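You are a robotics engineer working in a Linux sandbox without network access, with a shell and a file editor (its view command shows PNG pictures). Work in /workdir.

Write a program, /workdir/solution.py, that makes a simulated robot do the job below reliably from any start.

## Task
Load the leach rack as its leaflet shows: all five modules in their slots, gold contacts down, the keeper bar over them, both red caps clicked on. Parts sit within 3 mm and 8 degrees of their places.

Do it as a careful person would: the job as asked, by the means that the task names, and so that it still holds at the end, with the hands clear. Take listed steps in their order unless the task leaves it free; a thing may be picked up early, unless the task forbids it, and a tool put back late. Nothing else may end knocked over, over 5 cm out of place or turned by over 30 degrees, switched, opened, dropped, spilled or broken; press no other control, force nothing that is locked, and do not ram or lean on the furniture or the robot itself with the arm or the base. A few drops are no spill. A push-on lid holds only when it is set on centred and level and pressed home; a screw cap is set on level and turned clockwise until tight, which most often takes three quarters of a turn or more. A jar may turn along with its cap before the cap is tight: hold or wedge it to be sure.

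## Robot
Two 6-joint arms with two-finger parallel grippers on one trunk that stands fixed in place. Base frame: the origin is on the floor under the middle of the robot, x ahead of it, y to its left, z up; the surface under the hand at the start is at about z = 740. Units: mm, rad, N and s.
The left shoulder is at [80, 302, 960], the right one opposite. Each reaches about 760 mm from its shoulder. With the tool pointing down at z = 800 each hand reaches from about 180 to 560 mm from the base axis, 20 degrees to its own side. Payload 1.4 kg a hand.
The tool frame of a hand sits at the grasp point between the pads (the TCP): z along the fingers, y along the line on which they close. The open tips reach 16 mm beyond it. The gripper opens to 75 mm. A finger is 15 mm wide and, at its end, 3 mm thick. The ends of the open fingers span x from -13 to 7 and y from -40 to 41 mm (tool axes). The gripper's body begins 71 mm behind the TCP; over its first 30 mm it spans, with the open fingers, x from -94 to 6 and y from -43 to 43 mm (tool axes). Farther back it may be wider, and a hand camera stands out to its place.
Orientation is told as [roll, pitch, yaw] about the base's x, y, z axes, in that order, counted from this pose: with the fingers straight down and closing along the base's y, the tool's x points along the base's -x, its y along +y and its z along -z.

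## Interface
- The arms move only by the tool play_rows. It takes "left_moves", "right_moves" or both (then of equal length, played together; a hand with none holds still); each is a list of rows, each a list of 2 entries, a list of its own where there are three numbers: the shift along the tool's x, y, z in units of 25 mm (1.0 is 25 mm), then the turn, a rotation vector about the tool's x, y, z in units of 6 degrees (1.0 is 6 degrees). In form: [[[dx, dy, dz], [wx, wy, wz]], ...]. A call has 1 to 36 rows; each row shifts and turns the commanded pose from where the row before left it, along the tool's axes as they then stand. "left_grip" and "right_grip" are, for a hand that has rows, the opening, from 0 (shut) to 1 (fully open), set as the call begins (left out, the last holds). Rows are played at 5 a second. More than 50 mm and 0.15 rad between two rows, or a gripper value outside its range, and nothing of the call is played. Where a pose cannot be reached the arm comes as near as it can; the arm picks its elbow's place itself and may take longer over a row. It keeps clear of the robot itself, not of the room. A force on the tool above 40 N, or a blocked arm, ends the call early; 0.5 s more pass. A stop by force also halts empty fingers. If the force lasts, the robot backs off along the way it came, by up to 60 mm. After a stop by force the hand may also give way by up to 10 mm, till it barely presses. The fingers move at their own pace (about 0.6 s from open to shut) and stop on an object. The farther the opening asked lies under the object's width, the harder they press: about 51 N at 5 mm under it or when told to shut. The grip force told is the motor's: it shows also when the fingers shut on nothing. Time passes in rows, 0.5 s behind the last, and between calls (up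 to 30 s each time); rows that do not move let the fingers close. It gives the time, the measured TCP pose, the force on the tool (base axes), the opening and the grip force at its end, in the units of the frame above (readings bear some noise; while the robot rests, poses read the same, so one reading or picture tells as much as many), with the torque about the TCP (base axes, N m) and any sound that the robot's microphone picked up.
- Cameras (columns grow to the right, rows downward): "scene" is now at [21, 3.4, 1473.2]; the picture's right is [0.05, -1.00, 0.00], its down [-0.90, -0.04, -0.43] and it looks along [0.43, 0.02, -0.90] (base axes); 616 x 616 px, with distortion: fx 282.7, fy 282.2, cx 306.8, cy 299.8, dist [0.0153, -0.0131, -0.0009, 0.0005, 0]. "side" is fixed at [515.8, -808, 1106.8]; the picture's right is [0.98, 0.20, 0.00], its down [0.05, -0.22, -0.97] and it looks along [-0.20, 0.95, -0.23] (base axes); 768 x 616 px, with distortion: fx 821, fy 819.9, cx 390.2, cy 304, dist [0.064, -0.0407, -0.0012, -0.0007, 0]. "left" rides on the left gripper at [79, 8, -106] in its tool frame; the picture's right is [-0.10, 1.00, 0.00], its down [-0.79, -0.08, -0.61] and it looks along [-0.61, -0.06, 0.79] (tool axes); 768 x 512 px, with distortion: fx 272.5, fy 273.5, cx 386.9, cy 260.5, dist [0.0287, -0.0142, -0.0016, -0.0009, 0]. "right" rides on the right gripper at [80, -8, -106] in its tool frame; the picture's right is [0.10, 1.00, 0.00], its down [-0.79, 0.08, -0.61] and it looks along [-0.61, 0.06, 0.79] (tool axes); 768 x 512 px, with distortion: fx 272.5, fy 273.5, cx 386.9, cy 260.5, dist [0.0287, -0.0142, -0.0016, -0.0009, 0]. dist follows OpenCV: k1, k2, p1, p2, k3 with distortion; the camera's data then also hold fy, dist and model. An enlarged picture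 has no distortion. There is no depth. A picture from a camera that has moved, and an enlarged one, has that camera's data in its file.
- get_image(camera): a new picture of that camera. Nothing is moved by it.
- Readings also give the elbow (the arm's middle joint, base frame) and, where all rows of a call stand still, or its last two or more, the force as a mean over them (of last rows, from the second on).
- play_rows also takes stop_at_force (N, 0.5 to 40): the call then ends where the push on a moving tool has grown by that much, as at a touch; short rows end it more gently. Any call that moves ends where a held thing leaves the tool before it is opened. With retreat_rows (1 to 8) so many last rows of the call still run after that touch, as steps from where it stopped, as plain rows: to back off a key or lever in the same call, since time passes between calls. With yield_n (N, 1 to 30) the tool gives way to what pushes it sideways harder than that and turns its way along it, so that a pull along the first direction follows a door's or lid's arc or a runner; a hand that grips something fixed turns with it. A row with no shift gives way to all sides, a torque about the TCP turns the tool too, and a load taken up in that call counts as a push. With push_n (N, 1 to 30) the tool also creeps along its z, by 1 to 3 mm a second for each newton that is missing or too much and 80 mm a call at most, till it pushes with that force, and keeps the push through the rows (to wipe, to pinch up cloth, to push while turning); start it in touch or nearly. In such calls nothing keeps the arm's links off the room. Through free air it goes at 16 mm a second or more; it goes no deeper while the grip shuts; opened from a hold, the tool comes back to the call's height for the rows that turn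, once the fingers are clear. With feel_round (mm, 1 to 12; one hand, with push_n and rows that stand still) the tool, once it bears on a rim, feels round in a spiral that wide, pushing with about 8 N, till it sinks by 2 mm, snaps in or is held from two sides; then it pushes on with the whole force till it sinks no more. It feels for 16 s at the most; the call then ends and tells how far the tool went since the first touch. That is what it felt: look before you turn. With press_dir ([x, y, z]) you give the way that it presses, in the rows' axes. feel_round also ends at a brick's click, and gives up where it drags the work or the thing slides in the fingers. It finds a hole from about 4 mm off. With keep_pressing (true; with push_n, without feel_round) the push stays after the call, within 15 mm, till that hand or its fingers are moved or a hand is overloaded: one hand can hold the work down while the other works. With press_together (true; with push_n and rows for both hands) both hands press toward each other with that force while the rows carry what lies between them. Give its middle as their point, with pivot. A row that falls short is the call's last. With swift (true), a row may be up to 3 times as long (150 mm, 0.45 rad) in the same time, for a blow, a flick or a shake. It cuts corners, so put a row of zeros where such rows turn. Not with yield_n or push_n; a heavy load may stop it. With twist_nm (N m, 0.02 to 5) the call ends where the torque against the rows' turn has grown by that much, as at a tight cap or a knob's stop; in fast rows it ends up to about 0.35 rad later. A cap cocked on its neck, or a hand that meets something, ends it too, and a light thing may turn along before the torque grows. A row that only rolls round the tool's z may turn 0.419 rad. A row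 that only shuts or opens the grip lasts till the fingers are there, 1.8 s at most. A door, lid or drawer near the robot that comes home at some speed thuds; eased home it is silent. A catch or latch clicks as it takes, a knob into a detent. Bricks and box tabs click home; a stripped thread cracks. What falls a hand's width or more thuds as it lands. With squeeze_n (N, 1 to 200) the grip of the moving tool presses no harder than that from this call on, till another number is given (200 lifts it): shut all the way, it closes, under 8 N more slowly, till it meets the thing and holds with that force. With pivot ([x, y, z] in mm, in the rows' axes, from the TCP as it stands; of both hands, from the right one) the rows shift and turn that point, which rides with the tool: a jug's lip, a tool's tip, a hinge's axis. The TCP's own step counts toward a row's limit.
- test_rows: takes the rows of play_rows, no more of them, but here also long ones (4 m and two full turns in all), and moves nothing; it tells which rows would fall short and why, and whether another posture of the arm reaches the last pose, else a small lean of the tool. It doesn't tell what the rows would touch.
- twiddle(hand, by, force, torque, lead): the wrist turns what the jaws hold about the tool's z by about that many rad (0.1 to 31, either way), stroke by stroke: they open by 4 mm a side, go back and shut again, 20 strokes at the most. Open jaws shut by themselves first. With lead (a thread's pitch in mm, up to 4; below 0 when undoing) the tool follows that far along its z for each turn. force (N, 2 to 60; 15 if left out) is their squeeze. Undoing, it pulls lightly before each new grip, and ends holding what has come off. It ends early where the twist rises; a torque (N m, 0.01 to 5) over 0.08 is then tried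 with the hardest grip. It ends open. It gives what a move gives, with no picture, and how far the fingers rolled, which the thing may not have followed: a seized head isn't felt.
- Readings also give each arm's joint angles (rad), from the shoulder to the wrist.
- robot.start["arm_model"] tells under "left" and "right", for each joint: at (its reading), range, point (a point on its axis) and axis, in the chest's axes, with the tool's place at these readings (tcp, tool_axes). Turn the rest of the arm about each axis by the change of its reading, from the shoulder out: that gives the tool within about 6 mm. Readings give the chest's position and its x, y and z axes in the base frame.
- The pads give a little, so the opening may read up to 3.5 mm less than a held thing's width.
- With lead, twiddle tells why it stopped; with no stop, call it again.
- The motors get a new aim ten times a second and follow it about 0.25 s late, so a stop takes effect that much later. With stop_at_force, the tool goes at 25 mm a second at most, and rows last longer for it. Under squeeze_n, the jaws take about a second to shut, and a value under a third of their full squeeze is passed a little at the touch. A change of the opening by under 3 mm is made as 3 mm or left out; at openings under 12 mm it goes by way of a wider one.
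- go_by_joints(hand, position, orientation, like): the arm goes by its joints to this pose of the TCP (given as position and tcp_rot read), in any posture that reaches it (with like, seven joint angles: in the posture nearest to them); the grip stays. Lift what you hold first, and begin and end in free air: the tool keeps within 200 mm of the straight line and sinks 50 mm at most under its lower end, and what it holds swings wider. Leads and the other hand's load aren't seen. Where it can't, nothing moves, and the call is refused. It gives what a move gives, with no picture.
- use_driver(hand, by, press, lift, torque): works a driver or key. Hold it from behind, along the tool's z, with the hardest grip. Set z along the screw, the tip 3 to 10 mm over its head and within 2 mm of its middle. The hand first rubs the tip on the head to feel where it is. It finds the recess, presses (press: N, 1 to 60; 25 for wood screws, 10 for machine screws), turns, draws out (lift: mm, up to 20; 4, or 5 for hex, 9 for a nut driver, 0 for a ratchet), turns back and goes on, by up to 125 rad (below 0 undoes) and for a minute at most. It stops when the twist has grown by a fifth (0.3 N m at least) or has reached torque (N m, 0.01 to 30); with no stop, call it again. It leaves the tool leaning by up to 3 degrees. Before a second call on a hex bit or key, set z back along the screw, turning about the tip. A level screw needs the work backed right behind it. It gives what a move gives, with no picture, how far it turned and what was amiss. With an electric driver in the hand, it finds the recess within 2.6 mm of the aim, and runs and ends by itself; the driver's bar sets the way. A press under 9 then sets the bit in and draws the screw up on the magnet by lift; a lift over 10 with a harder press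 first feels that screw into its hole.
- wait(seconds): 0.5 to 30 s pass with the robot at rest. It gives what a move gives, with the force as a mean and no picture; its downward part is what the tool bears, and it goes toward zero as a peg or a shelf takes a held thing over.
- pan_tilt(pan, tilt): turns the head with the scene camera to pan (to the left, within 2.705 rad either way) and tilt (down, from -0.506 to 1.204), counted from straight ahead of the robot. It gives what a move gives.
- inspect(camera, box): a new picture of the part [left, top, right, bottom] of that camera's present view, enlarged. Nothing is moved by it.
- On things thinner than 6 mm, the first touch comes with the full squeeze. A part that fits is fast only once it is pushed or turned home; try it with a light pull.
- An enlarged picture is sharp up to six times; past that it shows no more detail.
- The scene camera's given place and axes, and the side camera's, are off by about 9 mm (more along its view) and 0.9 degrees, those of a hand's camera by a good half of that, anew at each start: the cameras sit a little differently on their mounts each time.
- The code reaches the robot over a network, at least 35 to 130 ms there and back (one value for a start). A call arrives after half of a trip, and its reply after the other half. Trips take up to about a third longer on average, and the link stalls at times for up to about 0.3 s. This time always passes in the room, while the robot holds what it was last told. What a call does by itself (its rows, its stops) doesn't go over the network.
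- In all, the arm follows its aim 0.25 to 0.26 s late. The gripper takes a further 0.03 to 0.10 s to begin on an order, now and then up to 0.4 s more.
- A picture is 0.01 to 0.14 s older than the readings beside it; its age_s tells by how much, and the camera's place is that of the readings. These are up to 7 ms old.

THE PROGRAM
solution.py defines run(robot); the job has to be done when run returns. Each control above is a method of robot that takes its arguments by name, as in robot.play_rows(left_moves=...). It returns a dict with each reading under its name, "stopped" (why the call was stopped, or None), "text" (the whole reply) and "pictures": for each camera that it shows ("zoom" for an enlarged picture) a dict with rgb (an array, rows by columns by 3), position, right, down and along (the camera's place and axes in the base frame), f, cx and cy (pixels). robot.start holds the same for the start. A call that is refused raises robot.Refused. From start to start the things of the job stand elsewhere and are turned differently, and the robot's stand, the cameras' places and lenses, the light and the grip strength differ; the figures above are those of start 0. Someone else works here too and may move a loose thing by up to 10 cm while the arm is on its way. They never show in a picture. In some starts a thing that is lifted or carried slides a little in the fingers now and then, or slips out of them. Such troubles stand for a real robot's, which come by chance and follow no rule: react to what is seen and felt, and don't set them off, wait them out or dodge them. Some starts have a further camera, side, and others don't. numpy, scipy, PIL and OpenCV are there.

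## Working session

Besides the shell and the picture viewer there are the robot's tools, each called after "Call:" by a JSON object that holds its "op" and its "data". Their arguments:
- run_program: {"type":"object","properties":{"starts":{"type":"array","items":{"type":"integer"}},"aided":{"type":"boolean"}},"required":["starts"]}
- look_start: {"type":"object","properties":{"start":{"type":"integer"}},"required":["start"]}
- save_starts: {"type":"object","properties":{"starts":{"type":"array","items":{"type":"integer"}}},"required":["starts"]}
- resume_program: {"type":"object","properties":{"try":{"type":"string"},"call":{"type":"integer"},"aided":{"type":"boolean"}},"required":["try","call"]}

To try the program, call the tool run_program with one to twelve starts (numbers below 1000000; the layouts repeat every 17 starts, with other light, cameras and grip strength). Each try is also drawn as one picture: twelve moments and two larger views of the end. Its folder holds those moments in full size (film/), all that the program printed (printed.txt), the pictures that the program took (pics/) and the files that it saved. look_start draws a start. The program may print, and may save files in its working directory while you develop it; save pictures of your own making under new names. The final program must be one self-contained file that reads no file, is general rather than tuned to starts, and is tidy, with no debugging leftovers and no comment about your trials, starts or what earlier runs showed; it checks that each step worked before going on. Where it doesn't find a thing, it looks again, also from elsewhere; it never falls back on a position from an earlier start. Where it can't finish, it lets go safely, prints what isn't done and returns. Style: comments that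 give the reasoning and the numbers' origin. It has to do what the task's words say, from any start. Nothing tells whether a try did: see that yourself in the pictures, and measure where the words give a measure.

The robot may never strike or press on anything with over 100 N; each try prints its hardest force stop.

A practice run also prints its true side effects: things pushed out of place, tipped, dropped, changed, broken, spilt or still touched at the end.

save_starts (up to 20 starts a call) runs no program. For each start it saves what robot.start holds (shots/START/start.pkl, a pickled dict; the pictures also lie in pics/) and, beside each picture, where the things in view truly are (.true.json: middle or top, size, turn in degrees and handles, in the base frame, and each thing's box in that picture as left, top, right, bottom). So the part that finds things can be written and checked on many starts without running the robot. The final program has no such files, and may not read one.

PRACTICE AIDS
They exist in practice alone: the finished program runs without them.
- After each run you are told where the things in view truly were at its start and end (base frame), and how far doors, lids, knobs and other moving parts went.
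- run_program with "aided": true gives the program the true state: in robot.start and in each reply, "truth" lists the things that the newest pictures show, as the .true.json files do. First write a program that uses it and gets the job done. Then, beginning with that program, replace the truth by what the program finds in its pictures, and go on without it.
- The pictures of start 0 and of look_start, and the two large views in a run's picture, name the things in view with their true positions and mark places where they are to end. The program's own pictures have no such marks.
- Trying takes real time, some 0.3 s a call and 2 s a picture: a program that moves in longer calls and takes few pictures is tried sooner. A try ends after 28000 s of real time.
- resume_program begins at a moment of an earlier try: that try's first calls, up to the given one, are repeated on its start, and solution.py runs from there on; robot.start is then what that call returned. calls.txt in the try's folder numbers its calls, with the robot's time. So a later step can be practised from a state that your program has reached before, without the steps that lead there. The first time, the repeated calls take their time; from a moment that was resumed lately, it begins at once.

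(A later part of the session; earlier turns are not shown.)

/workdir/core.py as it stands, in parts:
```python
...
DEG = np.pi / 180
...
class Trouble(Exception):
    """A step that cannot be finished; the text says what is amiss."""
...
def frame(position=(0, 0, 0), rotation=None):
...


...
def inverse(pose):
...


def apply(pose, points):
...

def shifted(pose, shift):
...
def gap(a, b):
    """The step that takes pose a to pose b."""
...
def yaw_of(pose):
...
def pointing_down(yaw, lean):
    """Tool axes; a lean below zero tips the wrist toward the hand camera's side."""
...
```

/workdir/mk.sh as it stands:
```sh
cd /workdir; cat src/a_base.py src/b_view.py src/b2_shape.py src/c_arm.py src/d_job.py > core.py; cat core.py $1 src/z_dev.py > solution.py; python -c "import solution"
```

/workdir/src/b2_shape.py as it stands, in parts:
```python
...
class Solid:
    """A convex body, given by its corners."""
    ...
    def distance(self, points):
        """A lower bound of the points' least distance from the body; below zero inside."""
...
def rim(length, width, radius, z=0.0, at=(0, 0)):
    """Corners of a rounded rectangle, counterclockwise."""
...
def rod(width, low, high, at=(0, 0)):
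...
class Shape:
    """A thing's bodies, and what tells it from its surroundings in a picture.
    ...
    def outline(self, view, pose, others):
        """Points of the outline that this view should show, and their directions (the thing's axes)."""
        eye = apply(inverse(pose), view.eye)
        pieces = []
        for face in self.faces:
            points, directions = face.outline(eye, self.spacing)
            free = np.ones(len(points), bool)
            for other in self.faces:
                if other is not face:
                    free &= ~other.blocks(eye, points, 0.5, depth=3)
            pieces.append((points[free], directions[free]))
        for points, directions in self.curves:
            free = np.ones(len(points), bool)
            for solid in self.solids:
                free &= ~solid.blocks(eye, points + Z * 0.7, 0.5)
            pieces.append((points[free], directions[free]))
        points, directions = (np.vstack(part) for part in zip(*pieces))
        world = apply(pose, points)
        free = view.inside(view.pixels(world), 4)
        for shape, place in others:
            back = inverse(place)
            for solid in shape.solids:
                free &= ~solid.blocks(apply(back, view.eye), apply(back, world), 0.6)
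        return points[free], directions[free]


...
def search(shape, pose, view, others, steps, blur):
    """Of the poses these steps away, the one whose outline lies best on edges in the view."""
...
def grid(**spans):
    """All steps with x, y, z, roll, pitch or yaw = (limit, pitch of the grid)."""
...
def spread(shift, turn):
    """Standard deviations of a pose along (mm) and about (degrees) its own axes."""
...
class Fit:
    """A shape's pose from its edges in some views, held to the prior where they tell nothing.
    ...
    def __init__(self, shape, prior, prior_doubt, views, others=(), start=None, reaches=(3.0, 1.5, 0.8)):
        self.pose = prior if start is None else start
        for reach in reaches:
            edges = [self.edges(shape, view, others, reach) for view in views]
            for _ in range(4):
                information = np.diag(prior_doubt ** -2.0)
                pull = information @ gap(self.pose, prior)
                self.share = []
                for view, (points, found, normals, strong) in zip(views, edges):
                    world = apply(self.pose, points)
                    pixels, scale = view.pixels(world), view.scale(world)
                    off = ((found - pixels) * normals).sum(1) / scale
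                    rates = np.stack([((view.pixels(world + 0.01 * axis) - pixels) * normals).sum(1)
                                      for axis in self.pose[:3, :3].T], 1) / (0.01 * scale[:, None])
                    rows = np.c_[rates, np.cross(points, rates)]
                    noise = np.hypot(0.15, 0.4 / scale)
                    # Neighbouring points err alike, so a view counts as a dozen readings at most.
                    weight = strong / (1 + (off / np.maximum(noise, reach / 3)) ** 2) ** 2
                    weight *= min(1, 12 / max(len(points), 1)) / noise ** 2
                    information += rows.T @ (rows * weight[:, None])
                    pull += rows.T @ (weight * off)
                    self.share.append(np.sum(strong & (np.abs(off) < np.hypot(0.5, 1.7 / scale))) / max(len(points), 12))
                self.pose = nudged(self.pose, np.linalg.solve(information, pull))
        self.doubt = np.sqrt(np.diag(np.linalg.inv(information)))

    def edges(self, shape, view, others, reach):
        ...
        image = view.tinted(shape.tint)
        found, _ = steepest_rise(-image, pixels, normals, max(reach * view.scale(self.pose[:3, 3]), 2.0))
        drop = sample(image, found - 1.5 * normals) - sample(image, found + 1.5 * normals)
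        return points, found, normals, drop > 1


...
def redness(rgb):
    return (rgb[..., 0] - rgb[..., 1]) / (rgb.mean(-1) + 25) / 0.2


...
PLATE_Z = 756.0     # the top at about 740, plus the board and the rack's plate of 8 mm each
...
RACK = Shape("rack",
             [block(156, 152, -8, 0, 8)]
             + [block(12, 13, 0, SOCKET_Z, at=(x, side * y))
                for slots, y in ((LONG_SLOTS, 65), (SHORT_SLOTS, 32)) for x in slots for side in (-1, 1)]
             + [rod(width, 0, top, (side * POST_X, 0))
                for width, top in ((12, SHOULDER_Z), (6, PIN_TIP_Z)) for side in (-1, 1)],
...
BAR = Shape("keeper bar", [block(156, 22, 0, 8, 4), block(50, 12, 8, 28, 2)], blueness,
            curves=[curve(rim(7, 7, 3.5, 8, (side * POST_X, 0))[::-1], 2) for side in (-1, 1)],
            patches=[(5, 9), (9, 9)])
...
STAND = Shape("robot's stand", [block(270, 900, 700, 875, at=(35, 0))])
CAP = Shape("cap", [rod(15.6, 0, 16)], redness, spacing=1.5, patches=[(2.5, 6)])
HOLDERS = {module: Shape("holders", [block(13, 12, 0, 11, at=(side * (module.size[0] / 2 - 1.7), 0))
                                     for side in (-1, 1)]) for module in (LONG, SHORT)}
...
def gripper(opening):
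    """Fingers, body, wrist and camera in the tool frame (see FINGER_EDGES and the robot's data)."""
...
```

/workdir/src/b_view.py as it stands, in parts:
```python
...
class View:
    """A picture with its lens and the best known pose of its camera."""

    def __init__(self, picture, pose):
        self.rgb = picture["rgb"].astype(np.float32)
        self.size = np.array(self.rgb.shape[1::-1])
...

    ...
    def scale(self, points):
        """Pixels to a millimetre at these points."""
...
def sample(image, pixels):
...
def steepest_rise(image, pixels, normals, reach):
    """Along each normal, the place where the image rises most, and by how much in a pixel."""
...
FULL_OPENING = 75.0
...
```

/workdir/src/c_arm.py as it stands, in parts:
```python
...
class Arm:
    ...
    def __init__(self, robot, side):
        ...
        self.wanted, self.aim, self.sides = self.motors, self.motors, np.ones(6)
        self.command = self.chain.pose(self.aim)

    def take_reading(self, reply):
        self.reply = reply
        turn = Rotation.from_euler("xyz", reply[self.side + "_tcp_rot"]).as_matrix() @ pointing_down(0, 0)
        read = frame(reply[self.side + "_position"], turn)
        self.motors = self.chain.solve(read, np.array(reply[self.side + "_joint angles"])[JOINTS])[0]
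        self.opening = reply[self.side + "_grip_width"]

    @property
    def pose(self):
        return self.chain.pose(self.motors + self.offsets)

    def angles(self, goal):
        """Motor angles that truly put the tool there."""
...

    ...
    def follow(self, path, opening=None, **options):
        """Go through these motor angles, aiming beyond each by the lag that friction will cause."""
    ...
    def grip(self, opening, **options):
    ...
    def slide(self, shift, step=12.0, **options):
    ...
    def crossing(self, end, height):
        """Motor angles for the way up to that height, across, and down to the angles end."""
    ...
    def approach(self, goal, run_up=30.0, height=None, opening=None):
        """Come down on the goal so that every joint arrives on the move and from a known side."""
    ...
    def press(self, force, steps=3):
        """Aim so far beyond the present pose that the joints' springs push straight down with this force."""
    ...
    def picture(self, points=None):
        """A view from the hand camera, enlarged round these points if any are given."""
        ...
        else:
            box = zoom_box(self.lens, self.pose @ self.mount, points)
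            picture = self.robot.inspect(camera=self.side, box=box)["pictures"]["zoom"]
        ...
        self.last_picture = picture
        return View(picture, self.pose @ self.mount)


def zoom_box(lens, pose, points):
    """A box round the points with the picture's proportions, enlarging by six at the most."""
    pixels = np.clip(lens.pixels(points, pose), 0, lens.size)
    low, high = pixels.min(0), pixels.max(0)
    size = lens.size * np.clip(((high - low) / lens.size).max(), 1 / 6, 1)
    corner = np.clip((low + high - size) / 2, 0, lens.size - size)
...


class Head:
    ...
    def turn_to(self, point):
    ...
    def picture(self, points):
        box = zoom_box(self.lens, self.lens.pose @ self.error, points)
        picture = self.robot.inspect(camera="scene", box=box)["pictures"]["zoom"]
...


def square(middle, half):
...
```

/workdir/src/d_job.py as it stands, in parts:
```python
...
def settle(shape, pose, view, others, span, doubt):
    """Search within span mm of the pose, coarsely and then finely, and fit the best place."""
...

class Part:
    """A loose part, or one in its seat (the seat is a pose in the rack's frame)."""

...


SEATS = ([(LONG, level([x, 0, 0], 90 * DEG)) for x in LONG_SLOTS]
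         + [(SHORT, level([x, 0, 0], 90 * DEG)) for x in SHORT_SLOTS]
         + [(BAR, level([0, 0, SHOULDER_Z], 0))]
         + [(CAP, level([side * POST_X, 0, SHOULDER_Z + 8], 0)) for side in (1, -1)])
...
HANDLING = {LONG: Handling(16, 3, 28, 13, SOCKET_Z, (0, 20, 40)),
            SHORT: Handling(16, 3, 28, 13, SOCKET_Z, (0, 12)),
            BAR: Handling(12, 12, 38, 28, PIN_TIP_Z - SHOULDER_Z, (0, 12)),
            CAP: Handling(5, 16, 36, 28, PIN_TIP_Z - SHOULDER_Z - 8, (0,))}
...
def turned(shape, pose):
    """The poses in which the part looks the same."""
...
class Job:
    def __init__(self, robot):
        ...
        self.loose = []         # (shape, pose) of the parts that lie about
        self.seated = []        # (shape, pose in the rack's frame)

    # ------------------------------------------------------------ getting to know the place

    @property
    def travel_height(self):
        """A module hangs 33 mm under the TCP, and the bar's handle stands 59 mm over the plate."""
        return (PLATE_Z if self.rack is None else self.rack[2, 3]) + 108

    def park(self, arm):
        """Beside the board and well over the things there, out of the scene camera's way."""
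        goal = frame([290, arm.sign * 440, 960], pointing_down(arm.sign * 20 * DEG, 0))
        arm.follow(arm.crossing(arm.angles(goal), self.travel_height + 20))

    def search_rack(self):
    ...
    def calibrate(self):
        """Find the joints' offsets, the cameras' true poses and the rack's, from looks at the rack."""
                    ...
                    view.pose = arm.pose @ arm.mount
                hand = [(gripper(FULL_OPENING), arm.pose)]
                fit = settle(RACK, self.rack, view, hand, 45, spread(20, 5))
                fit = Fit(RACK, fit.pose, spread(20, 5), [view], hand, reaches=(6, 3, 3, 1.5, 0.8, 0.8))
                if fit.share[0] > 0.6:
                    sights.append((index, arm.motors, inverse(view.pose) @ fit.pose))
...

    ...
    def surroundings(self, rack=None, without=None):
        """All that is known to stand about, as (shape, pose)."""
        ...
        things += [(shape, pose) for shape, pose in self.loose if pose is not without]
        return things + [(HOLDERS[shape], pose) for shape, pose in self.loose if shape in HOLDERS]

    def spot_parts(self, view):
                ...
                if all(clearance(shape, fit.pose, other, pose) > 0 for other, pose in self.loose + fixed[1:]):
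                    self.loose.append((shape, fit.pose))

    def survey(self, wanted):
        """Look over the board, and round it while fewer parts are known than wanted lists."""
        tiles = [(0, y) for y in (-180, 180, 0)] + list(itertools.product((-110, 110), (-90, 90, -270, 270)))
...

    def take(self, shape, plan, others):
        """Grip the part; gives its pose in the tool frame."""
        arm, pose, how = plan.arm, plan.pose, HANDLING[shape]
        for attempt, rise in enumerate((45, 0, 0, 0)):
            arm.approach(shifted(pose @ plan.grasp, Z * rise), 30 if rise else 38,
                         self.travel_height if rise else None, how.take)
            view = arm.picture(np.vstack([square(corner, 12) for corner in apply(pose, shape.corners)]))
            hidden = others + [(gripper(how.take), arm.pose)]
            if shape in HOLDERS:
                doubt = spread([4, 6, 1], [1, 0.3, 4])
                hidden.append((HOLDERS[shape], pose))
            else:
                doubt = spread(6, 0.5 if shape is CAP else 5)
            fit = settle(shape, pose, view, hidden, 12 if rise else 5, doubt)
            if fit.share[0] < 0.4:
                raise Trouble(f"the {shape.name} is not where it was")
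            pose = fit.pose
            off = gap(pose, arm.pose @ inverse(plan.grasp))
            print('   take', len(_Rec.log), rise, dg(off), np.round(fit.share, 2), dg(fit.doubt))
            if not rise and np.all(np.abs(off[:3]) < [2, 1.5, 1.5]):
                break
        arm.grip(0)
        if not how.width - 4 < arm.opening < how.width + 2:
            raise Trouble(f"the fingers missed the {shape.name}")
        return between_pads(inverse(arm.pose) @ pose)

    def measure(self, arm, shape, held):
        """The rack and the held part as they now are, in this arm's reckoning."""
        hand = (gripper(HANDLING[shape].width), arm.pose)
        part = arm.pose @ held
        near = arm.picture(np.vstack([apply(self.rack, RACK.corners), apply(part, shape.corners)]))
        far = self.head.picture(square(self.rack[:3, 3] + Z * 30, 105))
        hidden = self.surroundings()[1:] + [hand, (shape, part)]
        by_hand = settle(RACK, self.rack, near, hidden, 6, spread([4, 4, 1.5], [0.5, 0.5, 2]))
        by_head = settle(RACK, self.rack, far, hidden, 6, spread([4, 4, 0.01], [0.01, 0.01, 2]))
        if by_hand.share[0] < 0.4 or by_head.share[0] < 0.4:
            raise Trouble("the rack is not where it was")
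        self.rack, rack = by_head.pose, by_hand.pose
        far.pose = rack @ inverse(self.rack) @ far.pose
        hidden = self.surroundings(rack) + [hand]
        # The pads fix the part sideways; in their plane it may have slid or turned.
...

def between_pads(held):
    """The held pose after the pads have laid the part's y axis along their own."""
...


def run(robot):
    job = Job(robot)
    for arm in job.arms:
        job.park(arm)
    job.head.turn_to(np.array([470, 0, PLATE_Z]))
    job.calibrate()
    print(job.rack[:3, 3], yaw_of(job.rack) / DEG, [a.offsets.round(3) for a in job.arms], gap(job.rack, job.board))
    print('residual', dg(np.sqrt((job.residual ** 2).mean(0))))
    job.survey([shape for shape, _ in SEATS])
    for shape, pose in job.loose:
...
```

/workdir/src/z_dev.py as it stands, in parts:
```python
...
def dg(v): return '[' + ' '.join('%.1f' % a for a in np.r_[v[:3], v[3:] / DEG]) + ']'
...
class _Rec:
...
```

```bash
cd /workdir && python - <<'E'
p='src/b_view.py';s=open(p).read()
s=s.replace('''    """A picture with its lens and the best known pose of its camera."""

    def __init__(self, picture, pose):
''','''    """A picture with its lens, the best known pose of its camera, and the hand that is in the way."""

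    def __init__(self, picture, pose, hiding=()):
        self.hiding = list(hiding)
''')
open(p,'w').write(s)

p='src/b2_shape.py';s=open(p).read()
s=s.replace("        for shape, place in others:\n","        for shape, place in [*others, *view.hiding]:\n")
s=s.replace('''                    information += rows.T @ (rows * weight[:, None])
                    pull += rows.T @ (weight * off)
                    self.share.append(np.sum(strong & (np.abs(off) < np.hypot(0.5, 1.7 / scale))) / max(len(points), 12))
''','''                    # Sheen and shadow shrink or swell a whole outline by some 0.3 mm; that part of
                    # the misfit is taken out, lest it be read as distance.
                    swell = weight / (weight.sum() + 0.3 ** -2)
                    rows, off = rows - swell @ rows, off - swell @ off
                    information += rows.T @ (np.c_[rows] * weight[:, None])
                    pull += rows.T @ (weight * off)
                    self.share.append(np.sum(strong & (np.abs(off) < np.hypot(0.5, 1.7 / scale)))
                                      / max(len(points), 12))
'''.replace("np.c_[rows]","rows"))
s=s.replace('''        found, _ = steepest_rise(-image, pixels, normals, max(reach * view.scale(self.pose[:3, 3]), 2.0))
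        drop = sample(image, found - 1.5 * normals) - sample(image, found + 1.5 * normals)
''','''        scale = view.scale(self.pose[:3, 3])
        found, _ = steepest_rise(-image, pixels, normals, max(reach * scale, 2.0))
        across = normals * max(0.5 * scale, 1.5)
        drop = sample(image, found - across) - sample(image, found + across)
''')
s=s.replace('CAP = Shape("cap", [rod(15.6, 0, 16)], redness, spacing=1.5, patches=[(2.5, 6)])',
'''CAP = Shape("cap", [Solid(np.vstack([rim(width, width, width / 2, z)
                                     for width, z in ((14.6, 0), (15.6, 1), (15.6, 15), (14, 16))]))],
            redness, spacing=1.5, patches=[(2.5, 6)])''')
s=s.replace("/ (rgb.mean(-1) + 25) / 0.2\n","/ (rgb.mean(-1) + 25) / 0.15\n").replace("patches=[(2.5, 6)]","patches=[(3, 6)]")
open(p,'w').write(s)

p='src/c_arm.py';s=open(p).read()
s=s.replace("        return View(picture, self.pose @ self.mount)\n","        return View(picture, self.pose @ self.mount, [self.hand])\n")
s=s.replace("box = zoom_box(self.lens, self.pose @ self.mount, points)","box = zoom_box(self.lens, self.pose @ self.mount, points, 3)")
s=s.replace('''def zoom_box(lens, pose, points):
    """A box round the points with the picture's proportions, enlarging by six at the most."""''','''def zoom_box(lens, pose, points, most):
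    """A box round the points with the picture's proportions, enlarging so many times at the most."""''')
s=s.replace("max(), 1 / 6, 1)","max(), 1 / most, 1)").replace("self.lens.pose @ self.error, points)","self.lens.pose @ self.error, points, 6)")
s=s.replace('''    def angles(self, goal):''','''    @property
    def hand(self):
        return gripper(round(self.opening)), self.pose

    def angles(self, goal):''')
s=s.replace('''                self.command = self.chain.pose(self.aim)
                return False
        return True
''','''                self.command = self.chain.pose(self.aim)
                self.in_step = False
                return False
        return True

    def get_in_step(self):
        """Rows are steps from the commanded pose, which a stop leaves uncertain; this sets it anew."""
        if not self.in_step:
            turn = Rotation.from_matrix(self.command[:3, :3] @ pointing_down(0, 0).T)
            self.take_reading(self.robot.go_by_joints(
                hand=self.side, position=list(self.command[:3, 3]), orientation=list(turn.as_euler("xyz")),
                like=list(np.insert(self.aim, 2, 0))))
            self.in_step = not self.reply["stopped"]
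''')
s=s.replace('''        self.command = self.chain.pose(self.aim)

    def take_reading''','''        self.command, self.in_step = self.chain.pose(self.aim), True

    def take_reading''')
open(p,'w').write(s)

p='src/d_job.py';s=open(p).read()
a=s.index("class Part:");b=s.index("SEATS = (");s=s[:a]+s[b:]
s=s.replace("""                hand = [(gripper(FULL_OPENING), arm.pose)]
                fit = settle(RACK, self.rack, view, hand, 45, spread(20, 5))
                fit = Fit(RACK, fit.pose, spread(20, 5), [view], hand, reaches=(6, 3, 3, 1.5, 0.8, 0.8))
""","""                fit = settle(RACK, self.rack, view, [], 45, spread(20, 5))
                fit = Fit(RACK, fit.pose, spread(20, 5), [view], reaches=(6, 3, 3, 1.5, 0.8, 0.8))
""")
s=s.replace("""        arm.follow(arm.crossing(arm.angles(goal), self.travel_height + 20))
""","""        if np.linalg.norm(arm.pose[:3, 3] - goal[:3, 3]) > 30:
            arm.follow(arm.crossing(arm.angles(goal), self.travel_height + 20))
        arm.get_in_step()
""")
s=s.replace("""        self.seated = []        # (shape, pose in the rack's frame)
""","""        self.seated = []        # (shape, pose in the rack's frame)
        self.holders = []       # (shape, pose) of the blocks in which the modules stood
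""")
s=s.replace("return things + [(HOLDERS[shape], pose) for shape, pose in self.loose if shape in HOLDERS]","return things + self.holders")
s=s.replace("""                    self.loose.append((shape, fit.pose))
""","""                    self.loose.append((shape, fit.pose))
                    if shape in HOLDERS and all(np.linalg.norm(gap(fit.pose, pose)[:3]) > 20 for _, pose in self.holders):
                        self.holders.append((HOLDERS[shape], fit.pose))
""")
a=s.index("    def take(");b=s.index("def between_pads")
s=s[:a]+'''    def take(self, shape, plan, others):
        """Grip the part; gives its pose in the tool frame."""
        arm, pose, how = plan.arm, plan.pose, HANDLING[shape]
        doubt = spread([4, 6, 1.5], {BAR: 5, CAP: 0.5}.get(shape, [1, 0.3, 4]))
        views = []
        for rise in (60, 0, 0, 0):
            arm.approach(shifted(pose @ plan.grasp, Z * rise), 30 if rise else 38,
                         self.travel_height if rise else None, how.take)
            views[1:] = [arm.picture(np.vstack([square(corner, 15) for corner in apply(pose, shape.corners)]))]
            fit = settle(shape, pose, views[-1], others, 12 if rise else 5, doubt)
            # The first look and the latest lie apart, so together they tell the distance.
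            fit = Fit(shape, plan.pose, doubt, views, others, fit.pose)
            if fit.share[-1] < 0.4:
                raise Trouble(f"the {shape.name} is not where it was")
            pose = fit.pose
            off = gap(pose, arm.pose @ inverse(plan.grasp))
            print('   take', len(_Rec.log), rise, dg(off), np.round(fit.share, 2), dg(gap(plan.pose, pose)))
            if not rise and np.all(np.abs(off[:3]) < [2.5, 2, 1.5]):
                break
        arm.grip(0)
        print('   grip', arm.opening)
        if not how.width - 4 < arm.opening < how.width + 2:
            raise Trouble(f"the fingers missed the {shape.name}")
        return between_pads(inverse(arm.pose) @ pose)

    def measure(self, arm, shape, held):
        """The rack and the held part as they now are, in this arm's reckoning."""
        part = arm.pose @ held
        near = arm.picture(np.vstack([apply(self.rack, RACK.corners), apply(part, shape.corners)]))
        far = self.head.picture(square(self.rack[:3, 3] + Z * 30, 105))
        far.hiding = near.hiding
        hidden = self.surroundings()[1:] + [(shape, part)]
        by_hand = settle(RACK, self.rack, near, hidden, 6, spread([4, 4, 1.5], [0.5, 0.5, 2]))
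        by_head = settle(RACK, self.rack, far, hidden, 6, spread([4, 4, 0.01], [0.01, 0.01, 2]))
        if by_hand.share[0] < 0.4 or by_head.share[0] < 0.4:
            raise Trouble("the rack is not where it was")
        self.rack, rack = by_head.pose, by_hand.pose
        far.pose = rack @ inverse(self.rack) @ far.pose
        hidden = self.surroundings(rack)
        # The pads fix the part sideways; in their plane it may have slid or turned.
        steps = grid(x=(10, 1), z=(8, 1), pitch=(8 * DEG, 2 * DEG))
        doubt = spread([1.5, 0.3, 1] if shape is CAP else [3, 0.3, 2], [0.4, 2, 0.4])
        fit = Fit(shape, part, doubt, [near, far], hidden)
        slid = Fit(shape, part, doubt, [near, far], hidden, search(shape, part, far if shape in HOLDERS else near, hidden, steps, 1.0))
        if sum(slid.share) > sum(fit.share) + 0.15:
            fit = slid
        print('   measure', len(_Rec.log), np.round(by_hand.share + by_head.share, 2), dg(gap(self.rack, rack)), np.round(fit.share, 2), dg(gap(part, fit.pose)), 'slid' * (fit is slid))
        return rack, inverse(arm.pose) @ fit.pose

    def put(self, shape, plan, gripped):
        arm, how, rack, held = plan.arm, HANDLING[shape], self.rack, gripped
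        ends = np.outer([-1, 1], X) * (0 if shape is CAP else shape.size[0] / 2)
        for attempt in range(10):
            rise = how.sink + (4 if attempt else 20)
            hover = shifted(plan.seat, Z * rise)
            arm.approach(rack @ hover @ inverse(held), height=None if attempt else self.travel_height)
            rack, held = self.measure(arm, shape, gripped)
            off = apply(inverse(rack @ hover) @ arm.pose @ held, ends) - ends
            print('  hover', off.ravel().round(1))
            if not attempt or np.any(np.abs(off) > np.array([0.9, 0.9, 2]) + 0.05 * attempt):
                continue
            arm.slide(-Z * (rise + 2), step=7)
            rack, held = self.measure(arm, shape, gripped)
            left = apply(inverse(rack @ plan.seat) @ arm.pose @ held, ends)[:, 2].max()
            print('  down', dg(gap(rack @ plan.seat, arm.pose @ held)), arm.reply[arm.side + '_contact_force'], 'click' in arm.reply['text'])
            if shape is CAP:
                for force in (5, 10, 15, 20, 25, 30, 35):
                    arm.press(force, 2)
                    print('  press', force, dg(gap(rack @ plan.seat, arm.pose @ held)), arm.reply[arm.side + '_contact_force'], arm.reply['text'].count('click'))
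                    if 'click' in arm.reply['text']:
                        print(arm.reply['text'][-300:], arm.reply.keys())
                        break
                self.measure(arm, shape, gripped)
                arm.press(0)
            if left < 6 or shape is CAP:
                arm.wanted = arm.motors
                arm.follow([arm.wanted])
                arm.grip(how.free)
                arm.slide(Z * 40)
                return
        raise Trouble(f"the {shape.name} does not go into its place")

    def load(self, shape, seat):
        plans = [(self.plan(shape, pose, seat, self.rack), pose) for kind, pose in self.loose if kind is shape]
        plans = [pair for pair in plans if pair[0]]
        if not plans:
            raise Trouble(f"no {shape.name} within reach")
        plan, pose = min(plans, key=lambda pair: pair[0].cost)
        print(shape.name, plan.arm.side, round(plan.cost, 2), pose[:3, 3].round(), 'lean', round(np.arcsin(plan.grasp[0, 2]) / DEG), plan.grasp[:3, 3].round(1),
              'yaws', round(yaw_of(plan.pose) / DEG), round(yaw_of(plan.seat) / DEG))
        self.loose = [pair for pair in self.loose if pair[1] is not pose]
        held = self.take(shape, plan, self.surroundings())
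        self.put(shape, plan, held)

    def take_stock(self):
        """With the hands out of the way, see where the rack stands and which seats are filled."""
        for arm in self.arms:
            self.park(arm)
        view = self.head.picture(square(self.rack[:3, 3] + Z * 20, 105))
        fit = settle(RACK, self.rack, view, self.surroundings()[1:], 8, spread([4, 4, 0.01], [0.01, 0.01, 2]))
        if fit.share[0] < 0.6:
            raise Trouble("rack lost")
        self.rack = fit.pose
        before, self.seated = self.seated, []
        for number, (shape, seat) in enumerate(SEATS):
            others = [(RACK, self.rack)] + [(kind, self.rack @ place) for kind, place in SEATS[:len(before) + 1] if place is not seat]
            doubt = spread([0.3, 0.3, 3], 0.5) if shape is CAP else spread([3, 0.5, 3], [1, 3, 0.5])
            fit = Fit(shape, self.rack @ seat, doubt, [view], others)
            off = gap(self.rack @ seat, fit.pose)
            if number >= len(before): print('  check', len(_Rec.log), shape.name, dg(off), np.round(fit.share, 2))
            if fit.share[0] < 0.55:
                break
            self.seated.append((shape, seat))

    def work(self):
        setbacks = 0
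        while True:
            self.take_stock()
            if len(self.seated) == len(SEATS):
                return
            wanted = [shape for shape, _ in SEATS[len(self.seated):]]
            have = [shape for shape, _ in self.loose]
            if any(have.count(shape) < wanted.count(shape) for shape in wanted):
                self.survey(wanted)
                print('survey', [(shape.name, pose[:3, 3].round()) for shape, pose in self.loose])
            try:
                self.load(*SEATS[len(self.seated)])
            except Trouble as trouble:
                print('TROUBLE', len(_Rec.log), trouble)
                setbacks += 1
                if setbacks > 3:
                    raise
                self.loose = []


'''+s[b:]
a=s.index("def run(robot):")
s=s[:a]+'''def run(robot):
    job = Job(robot)
    for arm in job.arms:
        job.park(arm)
    job.head.turn_to(np.array([470, 0, PLATE_Z]))
    job.calibrate()
    print(job.rack[:3, 3], round(yaw_of(job.rack) / DEG, 1), [a.offsets.round(3) for a in job.arms], 'residual', dg(np.sqrt((job.residual ** 2).mean(0))))
    job.work()
'''
open(p,'w').write(s)
E
sh mk.sh
```

```text
(no output)
```

Call:
{"op": "run_program", "data": {"starts": [0,4,16]}}

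```text
start 0: the program ran to its end; ended at 362 s after 221 calls; force stops 0; side effects: lr rack tipped; lr cap is still touched; lr module does not stay where it was left; lr module does not stay where it was left; lr cap does not stay where it was left; lr module does not stay where it was left; picture: runs/016_start0/film.png
truly, at the start (base frame, mm): scrap module middle [390.0, 205.0, 764.0], turned 0.0 degrees; laptop scrap module middle [430.0, -60.0, 763.0], turned 0.0 degrees; scrap module middle [390.0, 250.0, 764.0], turned 0.0 degrees; laptop scrap module middle [430.0, -105.0, 763.0], turned 0.0 degrees; scrap module middle [390.0, 295.0, 764.0], turned 0.0 degrees; keeper bar middle [275.0, -80.0, 762.0], turned -7.0 degrees; post cap middle [358.0, -68.0, 756.0], turned 126.0 degrees; post cap middle [308.0, 134.0, 757.0], turned 171.0 degrees; folded scrub top middle [409.0, -374.0, 769.0], turned -89.0 degrees; folded scrub top middle [426.0, -369.0, 749.0], turned -91.0 degrees; blue scrub top middle [420.0, 535.0, 758.0], its own corners (two of the hem, then the upper outer ends) [[337.0, 731.0, 742.0], [204.0, 380.0, 741.0], [512.0, 314.0, 741.0], [481.0, 813.0, 747.0]], the middle of its top edge [535.0, 536.0, 752.0], 38% lying open; rack kit board middle [390.0, 70.0, 749.0], turned -90.0 degrees; leach rack middle [420.0, 70.0, 776.0], turned -90.0 degrees
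truly, at the end (base frame, mm): scrap module middle [291.0, 430.0, 900.0], turned -62.0 degrees; laptop scrap module middle [306.0, 439.0, 886.0], turned -62.0 degrees; scrap module middle [321.0, 448.0, 872.0], turned -62.0 degrees; laptop scrap module middle [336.0, 456.0, 859.0], turned -62.0 degrees; scrap module middle [351.0, 465.0, 845.0], turned -62.0 degrees; keeper bar middle [338.0, 455.0, 896.0], turned 118.0 degrees; post cap middle [385.0, 483.0, 856.0], turned -133.0 degrees; post cap middle [293.0, 429.0, 940.0], turned -60.0 degrees; leach rack middle [323.0, 449.0, 877.0], turned -62.0 degrees; blue scrub top middle [420.0, 535.0, 758.0], its own corners (two of the hem, then the upper outer ends) [[337.0, 731.0, 742.0], [204.0, 380.0, 741.0], [512.0, 314.0, 741.0], [481.0, 813.0, 747.0]], the middle of its top edge [535.0, 536.0, 752.0], 38% lying open; folded scrub top middle [409.0, -374.0, 769.0], turned -89.0 degrees; folded scrub top middle [426.0, -369.0, 749.0], turned -91.0 degrees; rack kit board middle [390.0, 70.0, 750.0], turned -90.0 degrees; green scrub top middle [667.0, 555.0, 757.0], its own corners (two of the hem, then the upper outer ends) [[889.0, 362.0, 742.0], [825.0, 739.0, 742.0], [561.0, 828.0, 747.0], [575.0, 351.0, 744.0]], the middle of its top edge [552.0, 565.0, 742.0], 37% lying open
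.4 0.6 -0.5] [-1.2, 0.3, 18.0] 0
  press 20 [-3.3 0.5 -4.6 -0.3 0.9 -0.6] [-2.4, 1.7, 23.4] 0
  press 25 [-7.0 2.3 -8.9 0.2 1.7 -0.6] [-1.0, 1.7, 25.0] 0
  press 30 [-8.6 3.1 -12.8 0.3 2.2 -0.8] [-6.0, 1.6, 27.8] 0
  [stopped] 178 play_rows stopped in row 1 (left hand): the arm was blocked; the commanded pose is now the measured one
  press 35 [-0.7 -0.9 -1.6 -0.5 0.2 -0.6] [1.0, -1.2, 3.2] 0
   measure 180 [1. 1.] [-0.9 0.2 -0.4 0.1 -0.1 -0.1] [0.   0.08] [0.3 0.0 0.1 -0.0 0.1 0.0] 
  check 187 cap [-0.0 0.1 0.0 -0.1 -0.0 -0.0] [1.]
  check 187 cap [0.0 0.0 0.0 0.0 0.0 0.0] [0.]
cap left 1.26 [319. 146. 748.] lean 12 [-2.7  0.  21.6] yaws -99 -30
   take 189 60 [-1.2 2.5 60.1 0.1 -0.1 -0.0] [1.] [0.8 -0.3 0.3 -0.1 0.1 -0.0]
   take 191 0 [-0.5 0.2 -1.0 -0.4 -0.0 -0.1] [1.   0.98] [0.7 -0.4 0.3 -0.0 0.1 -0.0]
   grip 14.9
   measure 195 [1. 1.] [-0.9 -0.6 0.7 -0.1 0.1 0.0] [0.94 1.  ] [1.2 0.3 0.1 -0.0 0.9 -0.0] 
  hover [2.8 1.1 0.6 2.8 1.1 0.6]
   measure 198 [1. 1.] [-0.7 -0.9 0.9 -0.0 0.0 -0.0] [0.91 1.  ] [1.0 0.8 0.9 -0.1 0.5 0.0] 
  hover [1.3 0.3 1.2 1.3 0.3 1.2]
   measure 201 [1. 1.] [-1.0 -1.0 0.8 -0.1 0.1 -0.0] [0.91 1.  ] [1.3 0.1 0.1 -0.0 1.2 -0.0] 
  hover [0.9 1.1 0.4 0.9 1.1 0.4]
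   measure 204 [1. 1.] [-0.8 -1.0 0.7 -0.1 0.1 0.0] [0.91 1.  ] [1.4 0.4 0.4 -0.1 0.7 0.0] 
  hover [-1.6  0.5 -0.3 -1.6  0.5 -0.3]
   measure 207 [1. 1.] [-0.9 -0.6 0.6 -0.1 0.1 0.0] [0.88 0.79] [0.9 0.3 0.5 -0.1 0.4 0.0] 
  hover [ 0.3 -0.2  0.2  0.3 -0.2  0.2]
   measure 210 [1. 1.] [-0.9 -1.0 0.3 -0.1 0.1 -0.0] [1.   0.94] [1.7 0.2 0.5 -0.1 0.4 0.0] 
  down [0.5 0.4 0.6 -0.3 -0.2 -0.1] [-1.4, -0.7, 4.7] False
  press 5 [-0.3 -0.0 -0.9 -0.5 -0.2 -0.1] [-2.2, 1.4, 7.7] 0
  press 10 [-0.8 0.2 -1.5 -0.4 -0.2 -0.2] [-0.1, -0.7, 13.4] 0
  press 15 [-1.1 -0.2 -2.0 -0.4 -0.2 -0.2] [-1.3, 0.1, 18.0] 0
  press 20 [-1.6 -0.0 -2.8 -0.4 -0.0 -0.3] [-4.6, 1.9, 22.4] 0
  press 25 [-4.3 0.3 -4.6 -0.3 0.5 -0.3] [0.4, -0.9, 26.8] 0
  press 30 [-6.3 0.5 -8.4 -0.3 1.1 -0.3] [0.6, -0.7, 30.5] 0
  press 35 [-6.7 0.6 -9.2 -0.3 1.2 -0.4] [-3.4, 1.0, 33.4] 0
TROUBLE 219 the rack is not where it was
Traceback (most recent call last):
  File "solution.py", line 1156, in run
    try: _run(_Rec(robot))
         ~~~~^^^^^^^^^^^^^
  File "solution.py", line 1123, in run
    job.work()
    ~~~~~~~~^^
  File "solution.py", line 1090, in work
    self.take_stock()
    ~~~~~~~~~~~~~~~^^
  File "solution.py", line 1074, in take_stock
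    raise Trouble("rack lost")
<run_path>.Trouble: rack lost

start 4: the program ran to its end; ended at 390 s after 249 calls; force stops 0; side effects: none; picture: runs/016_start4/film.png
truly, at the start (base frame, mm): scrap module middle [440.0, 155.0, 764.0], turned 0.0 degrees; laptop scrap module middle [480.0, -110.0, 763.0], turned 0.0 degrees; scrap module middle [440.0, 200.0, 764.0], turned 0.0 degrees; laptop scrap module middle [480.0, -155.0, 763.0], turned 0.0 degrees; scrap module middle [440.0, 245.0, 764.0], turned 0.0 degrees; keeper bar middle [440.0, -208.0, 762.0], turned 86.0 degrees; post cap middle [402.0, -157.0, 756.0], turned 174.0 degrees; post cap middle [308.0, -21.0, 756.0], turned 44.0 degrees; folded scrub top middle [459.0, -424.0, 769.0], turned -89.0 degrees; folded scrub top middle [476.0, -419.0, 749.0], turned -91.0 degrees; rack kit board middle [440.0, 20.0, 749.0], turned -90.0 degrees; leach rack middle [470.0, 20.0, 776.0], turned -90.0 degrees; blue scrub top middle [470.0, 485.0, 758.0], its own corners (two of the hem, then the upper outer ends) [[387.0, 681.0, 742.0], [254.0, 330.0, 741.0], [562.0, 264.0, 741.0], [531.0, 763.0, 747.0]], the middle of its top edge [585.0, 486.0, 752.0], 38% lying open
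truly, at the end (base frame, mm): scrap module middle [427.0, 20.0, 771.0], turned -90.0 degrees; laptop scrap module middle [449.0, 19.0, 771.0], turned 90.0 degrees; scrap module middle [471.0, 20.0, 771.0], turned -90.0 degrees; laptop scrap module middle [493.0, 20.0, 771.0], turned 90.0 degrees; scrap module middle [515.0, 20.0, 771.0], turned -90.0 degrees; keeper bar middle [471.0, 20.0, 801.0], turned 90.0 degrees; post cap middle [403.0, 20.0, 805.0], turned -133.0 degrees; post cap middle [539.0, 20.0, 804.0], turned 119.0 degrees; folded scrub top middle [459.0, -424.0, 769.0], turned -89.0 degrees; folded scrub top middle [476.0, -419.0, 749.0], turned -91.0 degrees; blue scrub top middle [470.0, 485.0, 758.0], its own corners (two of the hem, then the upper outer ends) [[387.0, 681.0, 742.0], [254.0, 330.0, 741.0], [562.0, 264.0, 740.0], [531.0, 763.0, 747.0]], the middle of its top edge [585.0, 486.0, 752.0], 38% lying open
-0.4] [0.1, -0.5, 3.6] 0
  [stopped] 196 play_rows stopped in row 6 (left hand): the arm was blocked; the commanded pose is now the measured one
  press 30 [-0.1 -1.7 -0.3 -0.7 -1.3 -0.7] [-2.1, 0.7, 3.0] 0
  [stopped] 197 play_rows stopped in row 7 (left hand): the arm was blocked; the commanded pose is now the measured one
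  press 35 [0.2 -1.7 -0.5 -0.6 -2.2 -0.9] [-5.1, 3.8, 3.4] 0
   measure 199 [1. 1.] [-0.9 -0.1 0.0 0.2 -0.2 0.2] [0. 0.] [-0.0 0.0 -0.0 -0.0 -0.0 0.0] 
  check 206 cap [0.0 -0.0 -0.1 0.0 -0.0 0.0] [1.]
  check 206 cap [0.0 0.0 0.0 0.0 0.0 0.0] [0.]
cap right 1.25 [ 392. -165.  748.] lean 12 [-2.7  0.  21.6] yaws -24 30
   take 208 60 [7.7 0.1 54.4 -0.7 0.2 0.2] [1.] [-3.4 -2.1 -0.3 0.0 0.0 0.0]
   take 210 0 [1.2 -2.7 -3.3 -0.6 0.2 -0.1] [0.94 1.  ] [-2.2 -1.8 -2.5 -0.2 0.0 -0.0]
   take 212 0 [0.9 -1.5 -3.7 -0.6 0.3 0.3] [0.94 0.86] [-1.9 -1.8 -3.1 -0.2 -0.0 -0.0]
   take 214 0 [0.6 -1.5 -4.0 -0.4 0.4 -0.0] [0.95 0.88] [-2.1 -1.9 -2.8 -0.2 -0.0 -0.0]
   grip 14.5
   measure 218 [1. 1.] [-1.5 0.6 -0.0 0.1 0.1 0.0] [1. 1.] [-0.2 -0.2 1.7 0.0 0.2 0.0] 
  hover [-0.4 -1.4 -1.7 -0.4 -1.4 -1.7]
   measure 221 [1. 1.] [-1.5 0.9 -0.2 0.1 0.1 0.1] [1. 1.] [-0.7 -0.1 2.2 -0.0 0.0 0.0] 
  hover [-1.6 -1.4 -1.6 -1.6 -1.4 -1.6]
   measure 224 [1. 1.] [-1.8 0.9 -0.1 0.1 0.1 0.1] [1. 1.] [-0.6 0.2 1.9 -0.1 -0.0 0.0] 
  hover [-0.5  0.3 -3.6 -0.5  0.3 -3.6]
   measure 227 [1. 1.] [-1.9 0.6 -0.1 0.1 0.1 0.0] [1.   0.87] [0.2 0.1 1.2 -0.0 0.1 0.0] 
  hover [ 0.5  0.4 -2.7  0.5  0.4 -2.7]
   measure 230 [1. 1.] [-1.8 0.8 -0.3 0.1 0.1 0.1] [1.   0.93] [-0.1 0.0 1.3 -0.0 0.0 -0.0] 
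  hover [-0.9 -0.1 -0.3 -0.9 -0.1 -0.3]
   measure 233 [1. 1.] [-1.9 0.7 -0.5 0.1 0.1 0.1] [0.93 0.67] [1.2 0.0 0.4 0.0 0.1 0.0] 
  down [2.2 -0.2 -1.0 0.5 -0.1 0.0] [0.1, 1.0, 3.2] False
  press 5 [2.0 0.2 -2.1 0.5 -0.1 0.1] [3.1, 5.4, 7.8] 0
  press 10 [1.2 0.6 -3.1 0.5 0.1 0.1] [0.5, 1.6, 13.5] 0
  press 15 [0.9 1.0 -4.9 0.6 0.2 0.1] [-0.7, 0.8, 15.7] 0
  press 20 [0.1 1.6 -6.1 0.7 0.2 0.2] [-0.2, 0.6, 22.4] 0
  press 25 [-2.0 1.8 -9.0 0.8 0.6 0.2] [-1.3, -0.1, 26.2] 0
  press 30 [-4.5 1.6 -14.5 0.6 1.4 0.3] [-5.6, -2.4, 27.6] 0
  [stopped] 240 play_rows stopped in row 2 (right hand): the arm was blocked (hand on something outside); the commanded pose is now the measured one
  press 35 [1.9 2.5 -0.7 0.8 -0.3 0.2] [-0.4, -1.4, 3.2] 0
   measure 242 [1. 1.] [-3.6 2.6 -0.8 0.2 0.2 0.2] [1.   0.67] [1.4 -0.0 0.5 0.0 -0.2 -0.0] 
  check 249 cap [0.0 0.1 1.8 -0.0 0.0 -0.0] [0.94]

start 16: the program ran to its end; ended at 36 s after 18 calls; force stops 0; side effects: none; picture: runs/016_start16/film.png
truly, at the start (base frame, mm): scrap module middle [390.0, 155.0, 764.0], turned 0.0 degrees; laptop scrap module middle [430.0, -110.0, 763.0], turned 0.0 degrees; scrap module middle [390.0, 200.0, 764.0], turned 0.0 degrees; laptop scrap module middle [430.0, -155.0, 763.0], turned 0.0 degrees; scrap module middle [390.0, 245.0, 764.0], turned 0.0 degrees; keeper bar middle [420.0, -212.0, 762.0], turned -90.0 degrees; post cap middle [292.0, 11.0, 756.0], turned -36.0 degrees; post cap middle [408.0, -79.0, 756.0], turned 70.0 degrees; rack kit board middle [390.0, 20.0, 749.0], turned -90.0 degrees; leach rack middle [420.0, 20.0, 776.0], turned -90.0 degrees; blue scrub top middle [420.0, 485.0, 758.0], its own corners (two of the hem, then the upper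 outer ends) [[337.0, 681.0, 742.0], [204.0, 330.0, 741.0], [513.0, 264.0, 741.0], [481.0, 763.0, 747.0]], the middle of its top edge [535.0, 486.0, 752.0], 38% lying open; leach rack leaflet middle [661.0, 16.0, 873.0], turned -90.0 degrees
truly, at the end (base frame, mm): scrap module middle [390.0, 155.0, 764.0], turned 0.0 degrees; laptop scrap module middle [430.0, -110.0, 763.0], turned 0.0 degrees; scrap module middle [390.0, 200.0, 764.0], turned 0.0 degrees; laptop scrap module middle [430.0, -155.0, 763.0], turned 0.0 degrees; scrap module middle [390.0, 245.0, 764.0], turned 0.0 degrees; keeper bar middle [420.0, -212.0, 762.0], turned -90.0 degrees; post cap middle [292.0, 11.0, 756.0], turned -36.0 degrees; post cap middle [408.0, -79.0, 756.0], turned 70.0 degrees; leach rack middle [420.0, 20.0, 776.0], turned -90.0 degrees; rack kit board middle [390.0, 20.0, 749.0], turned -90.0 degrees; folded scrub top middle [409.0, -424.0, 769.0], turned -89.0 degrees; folded scrub top middle [426.0, -419.0, 749.0], turned -91.0 degrees; leach rack leaflet middle [661.0, 16.0, 873.0], turned -90.0 degrees
Traceback (most recent call last):
  File "solution.py", line 1156, in run
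    try: _run(_Rec(robot))
         ~~~~^^^^^^^^^^^^^
  File "solution.py", line 1121, in run
    job.calibrate()
    ~~~~~~~~~~~~~^^
  File "solution.py", line 877, in calibrate
    raise Trouble(f"the {arm.side} hand's camera does not make out the rack")
<run_path>.Trouble: the left hand's camera does not make out the rack
```

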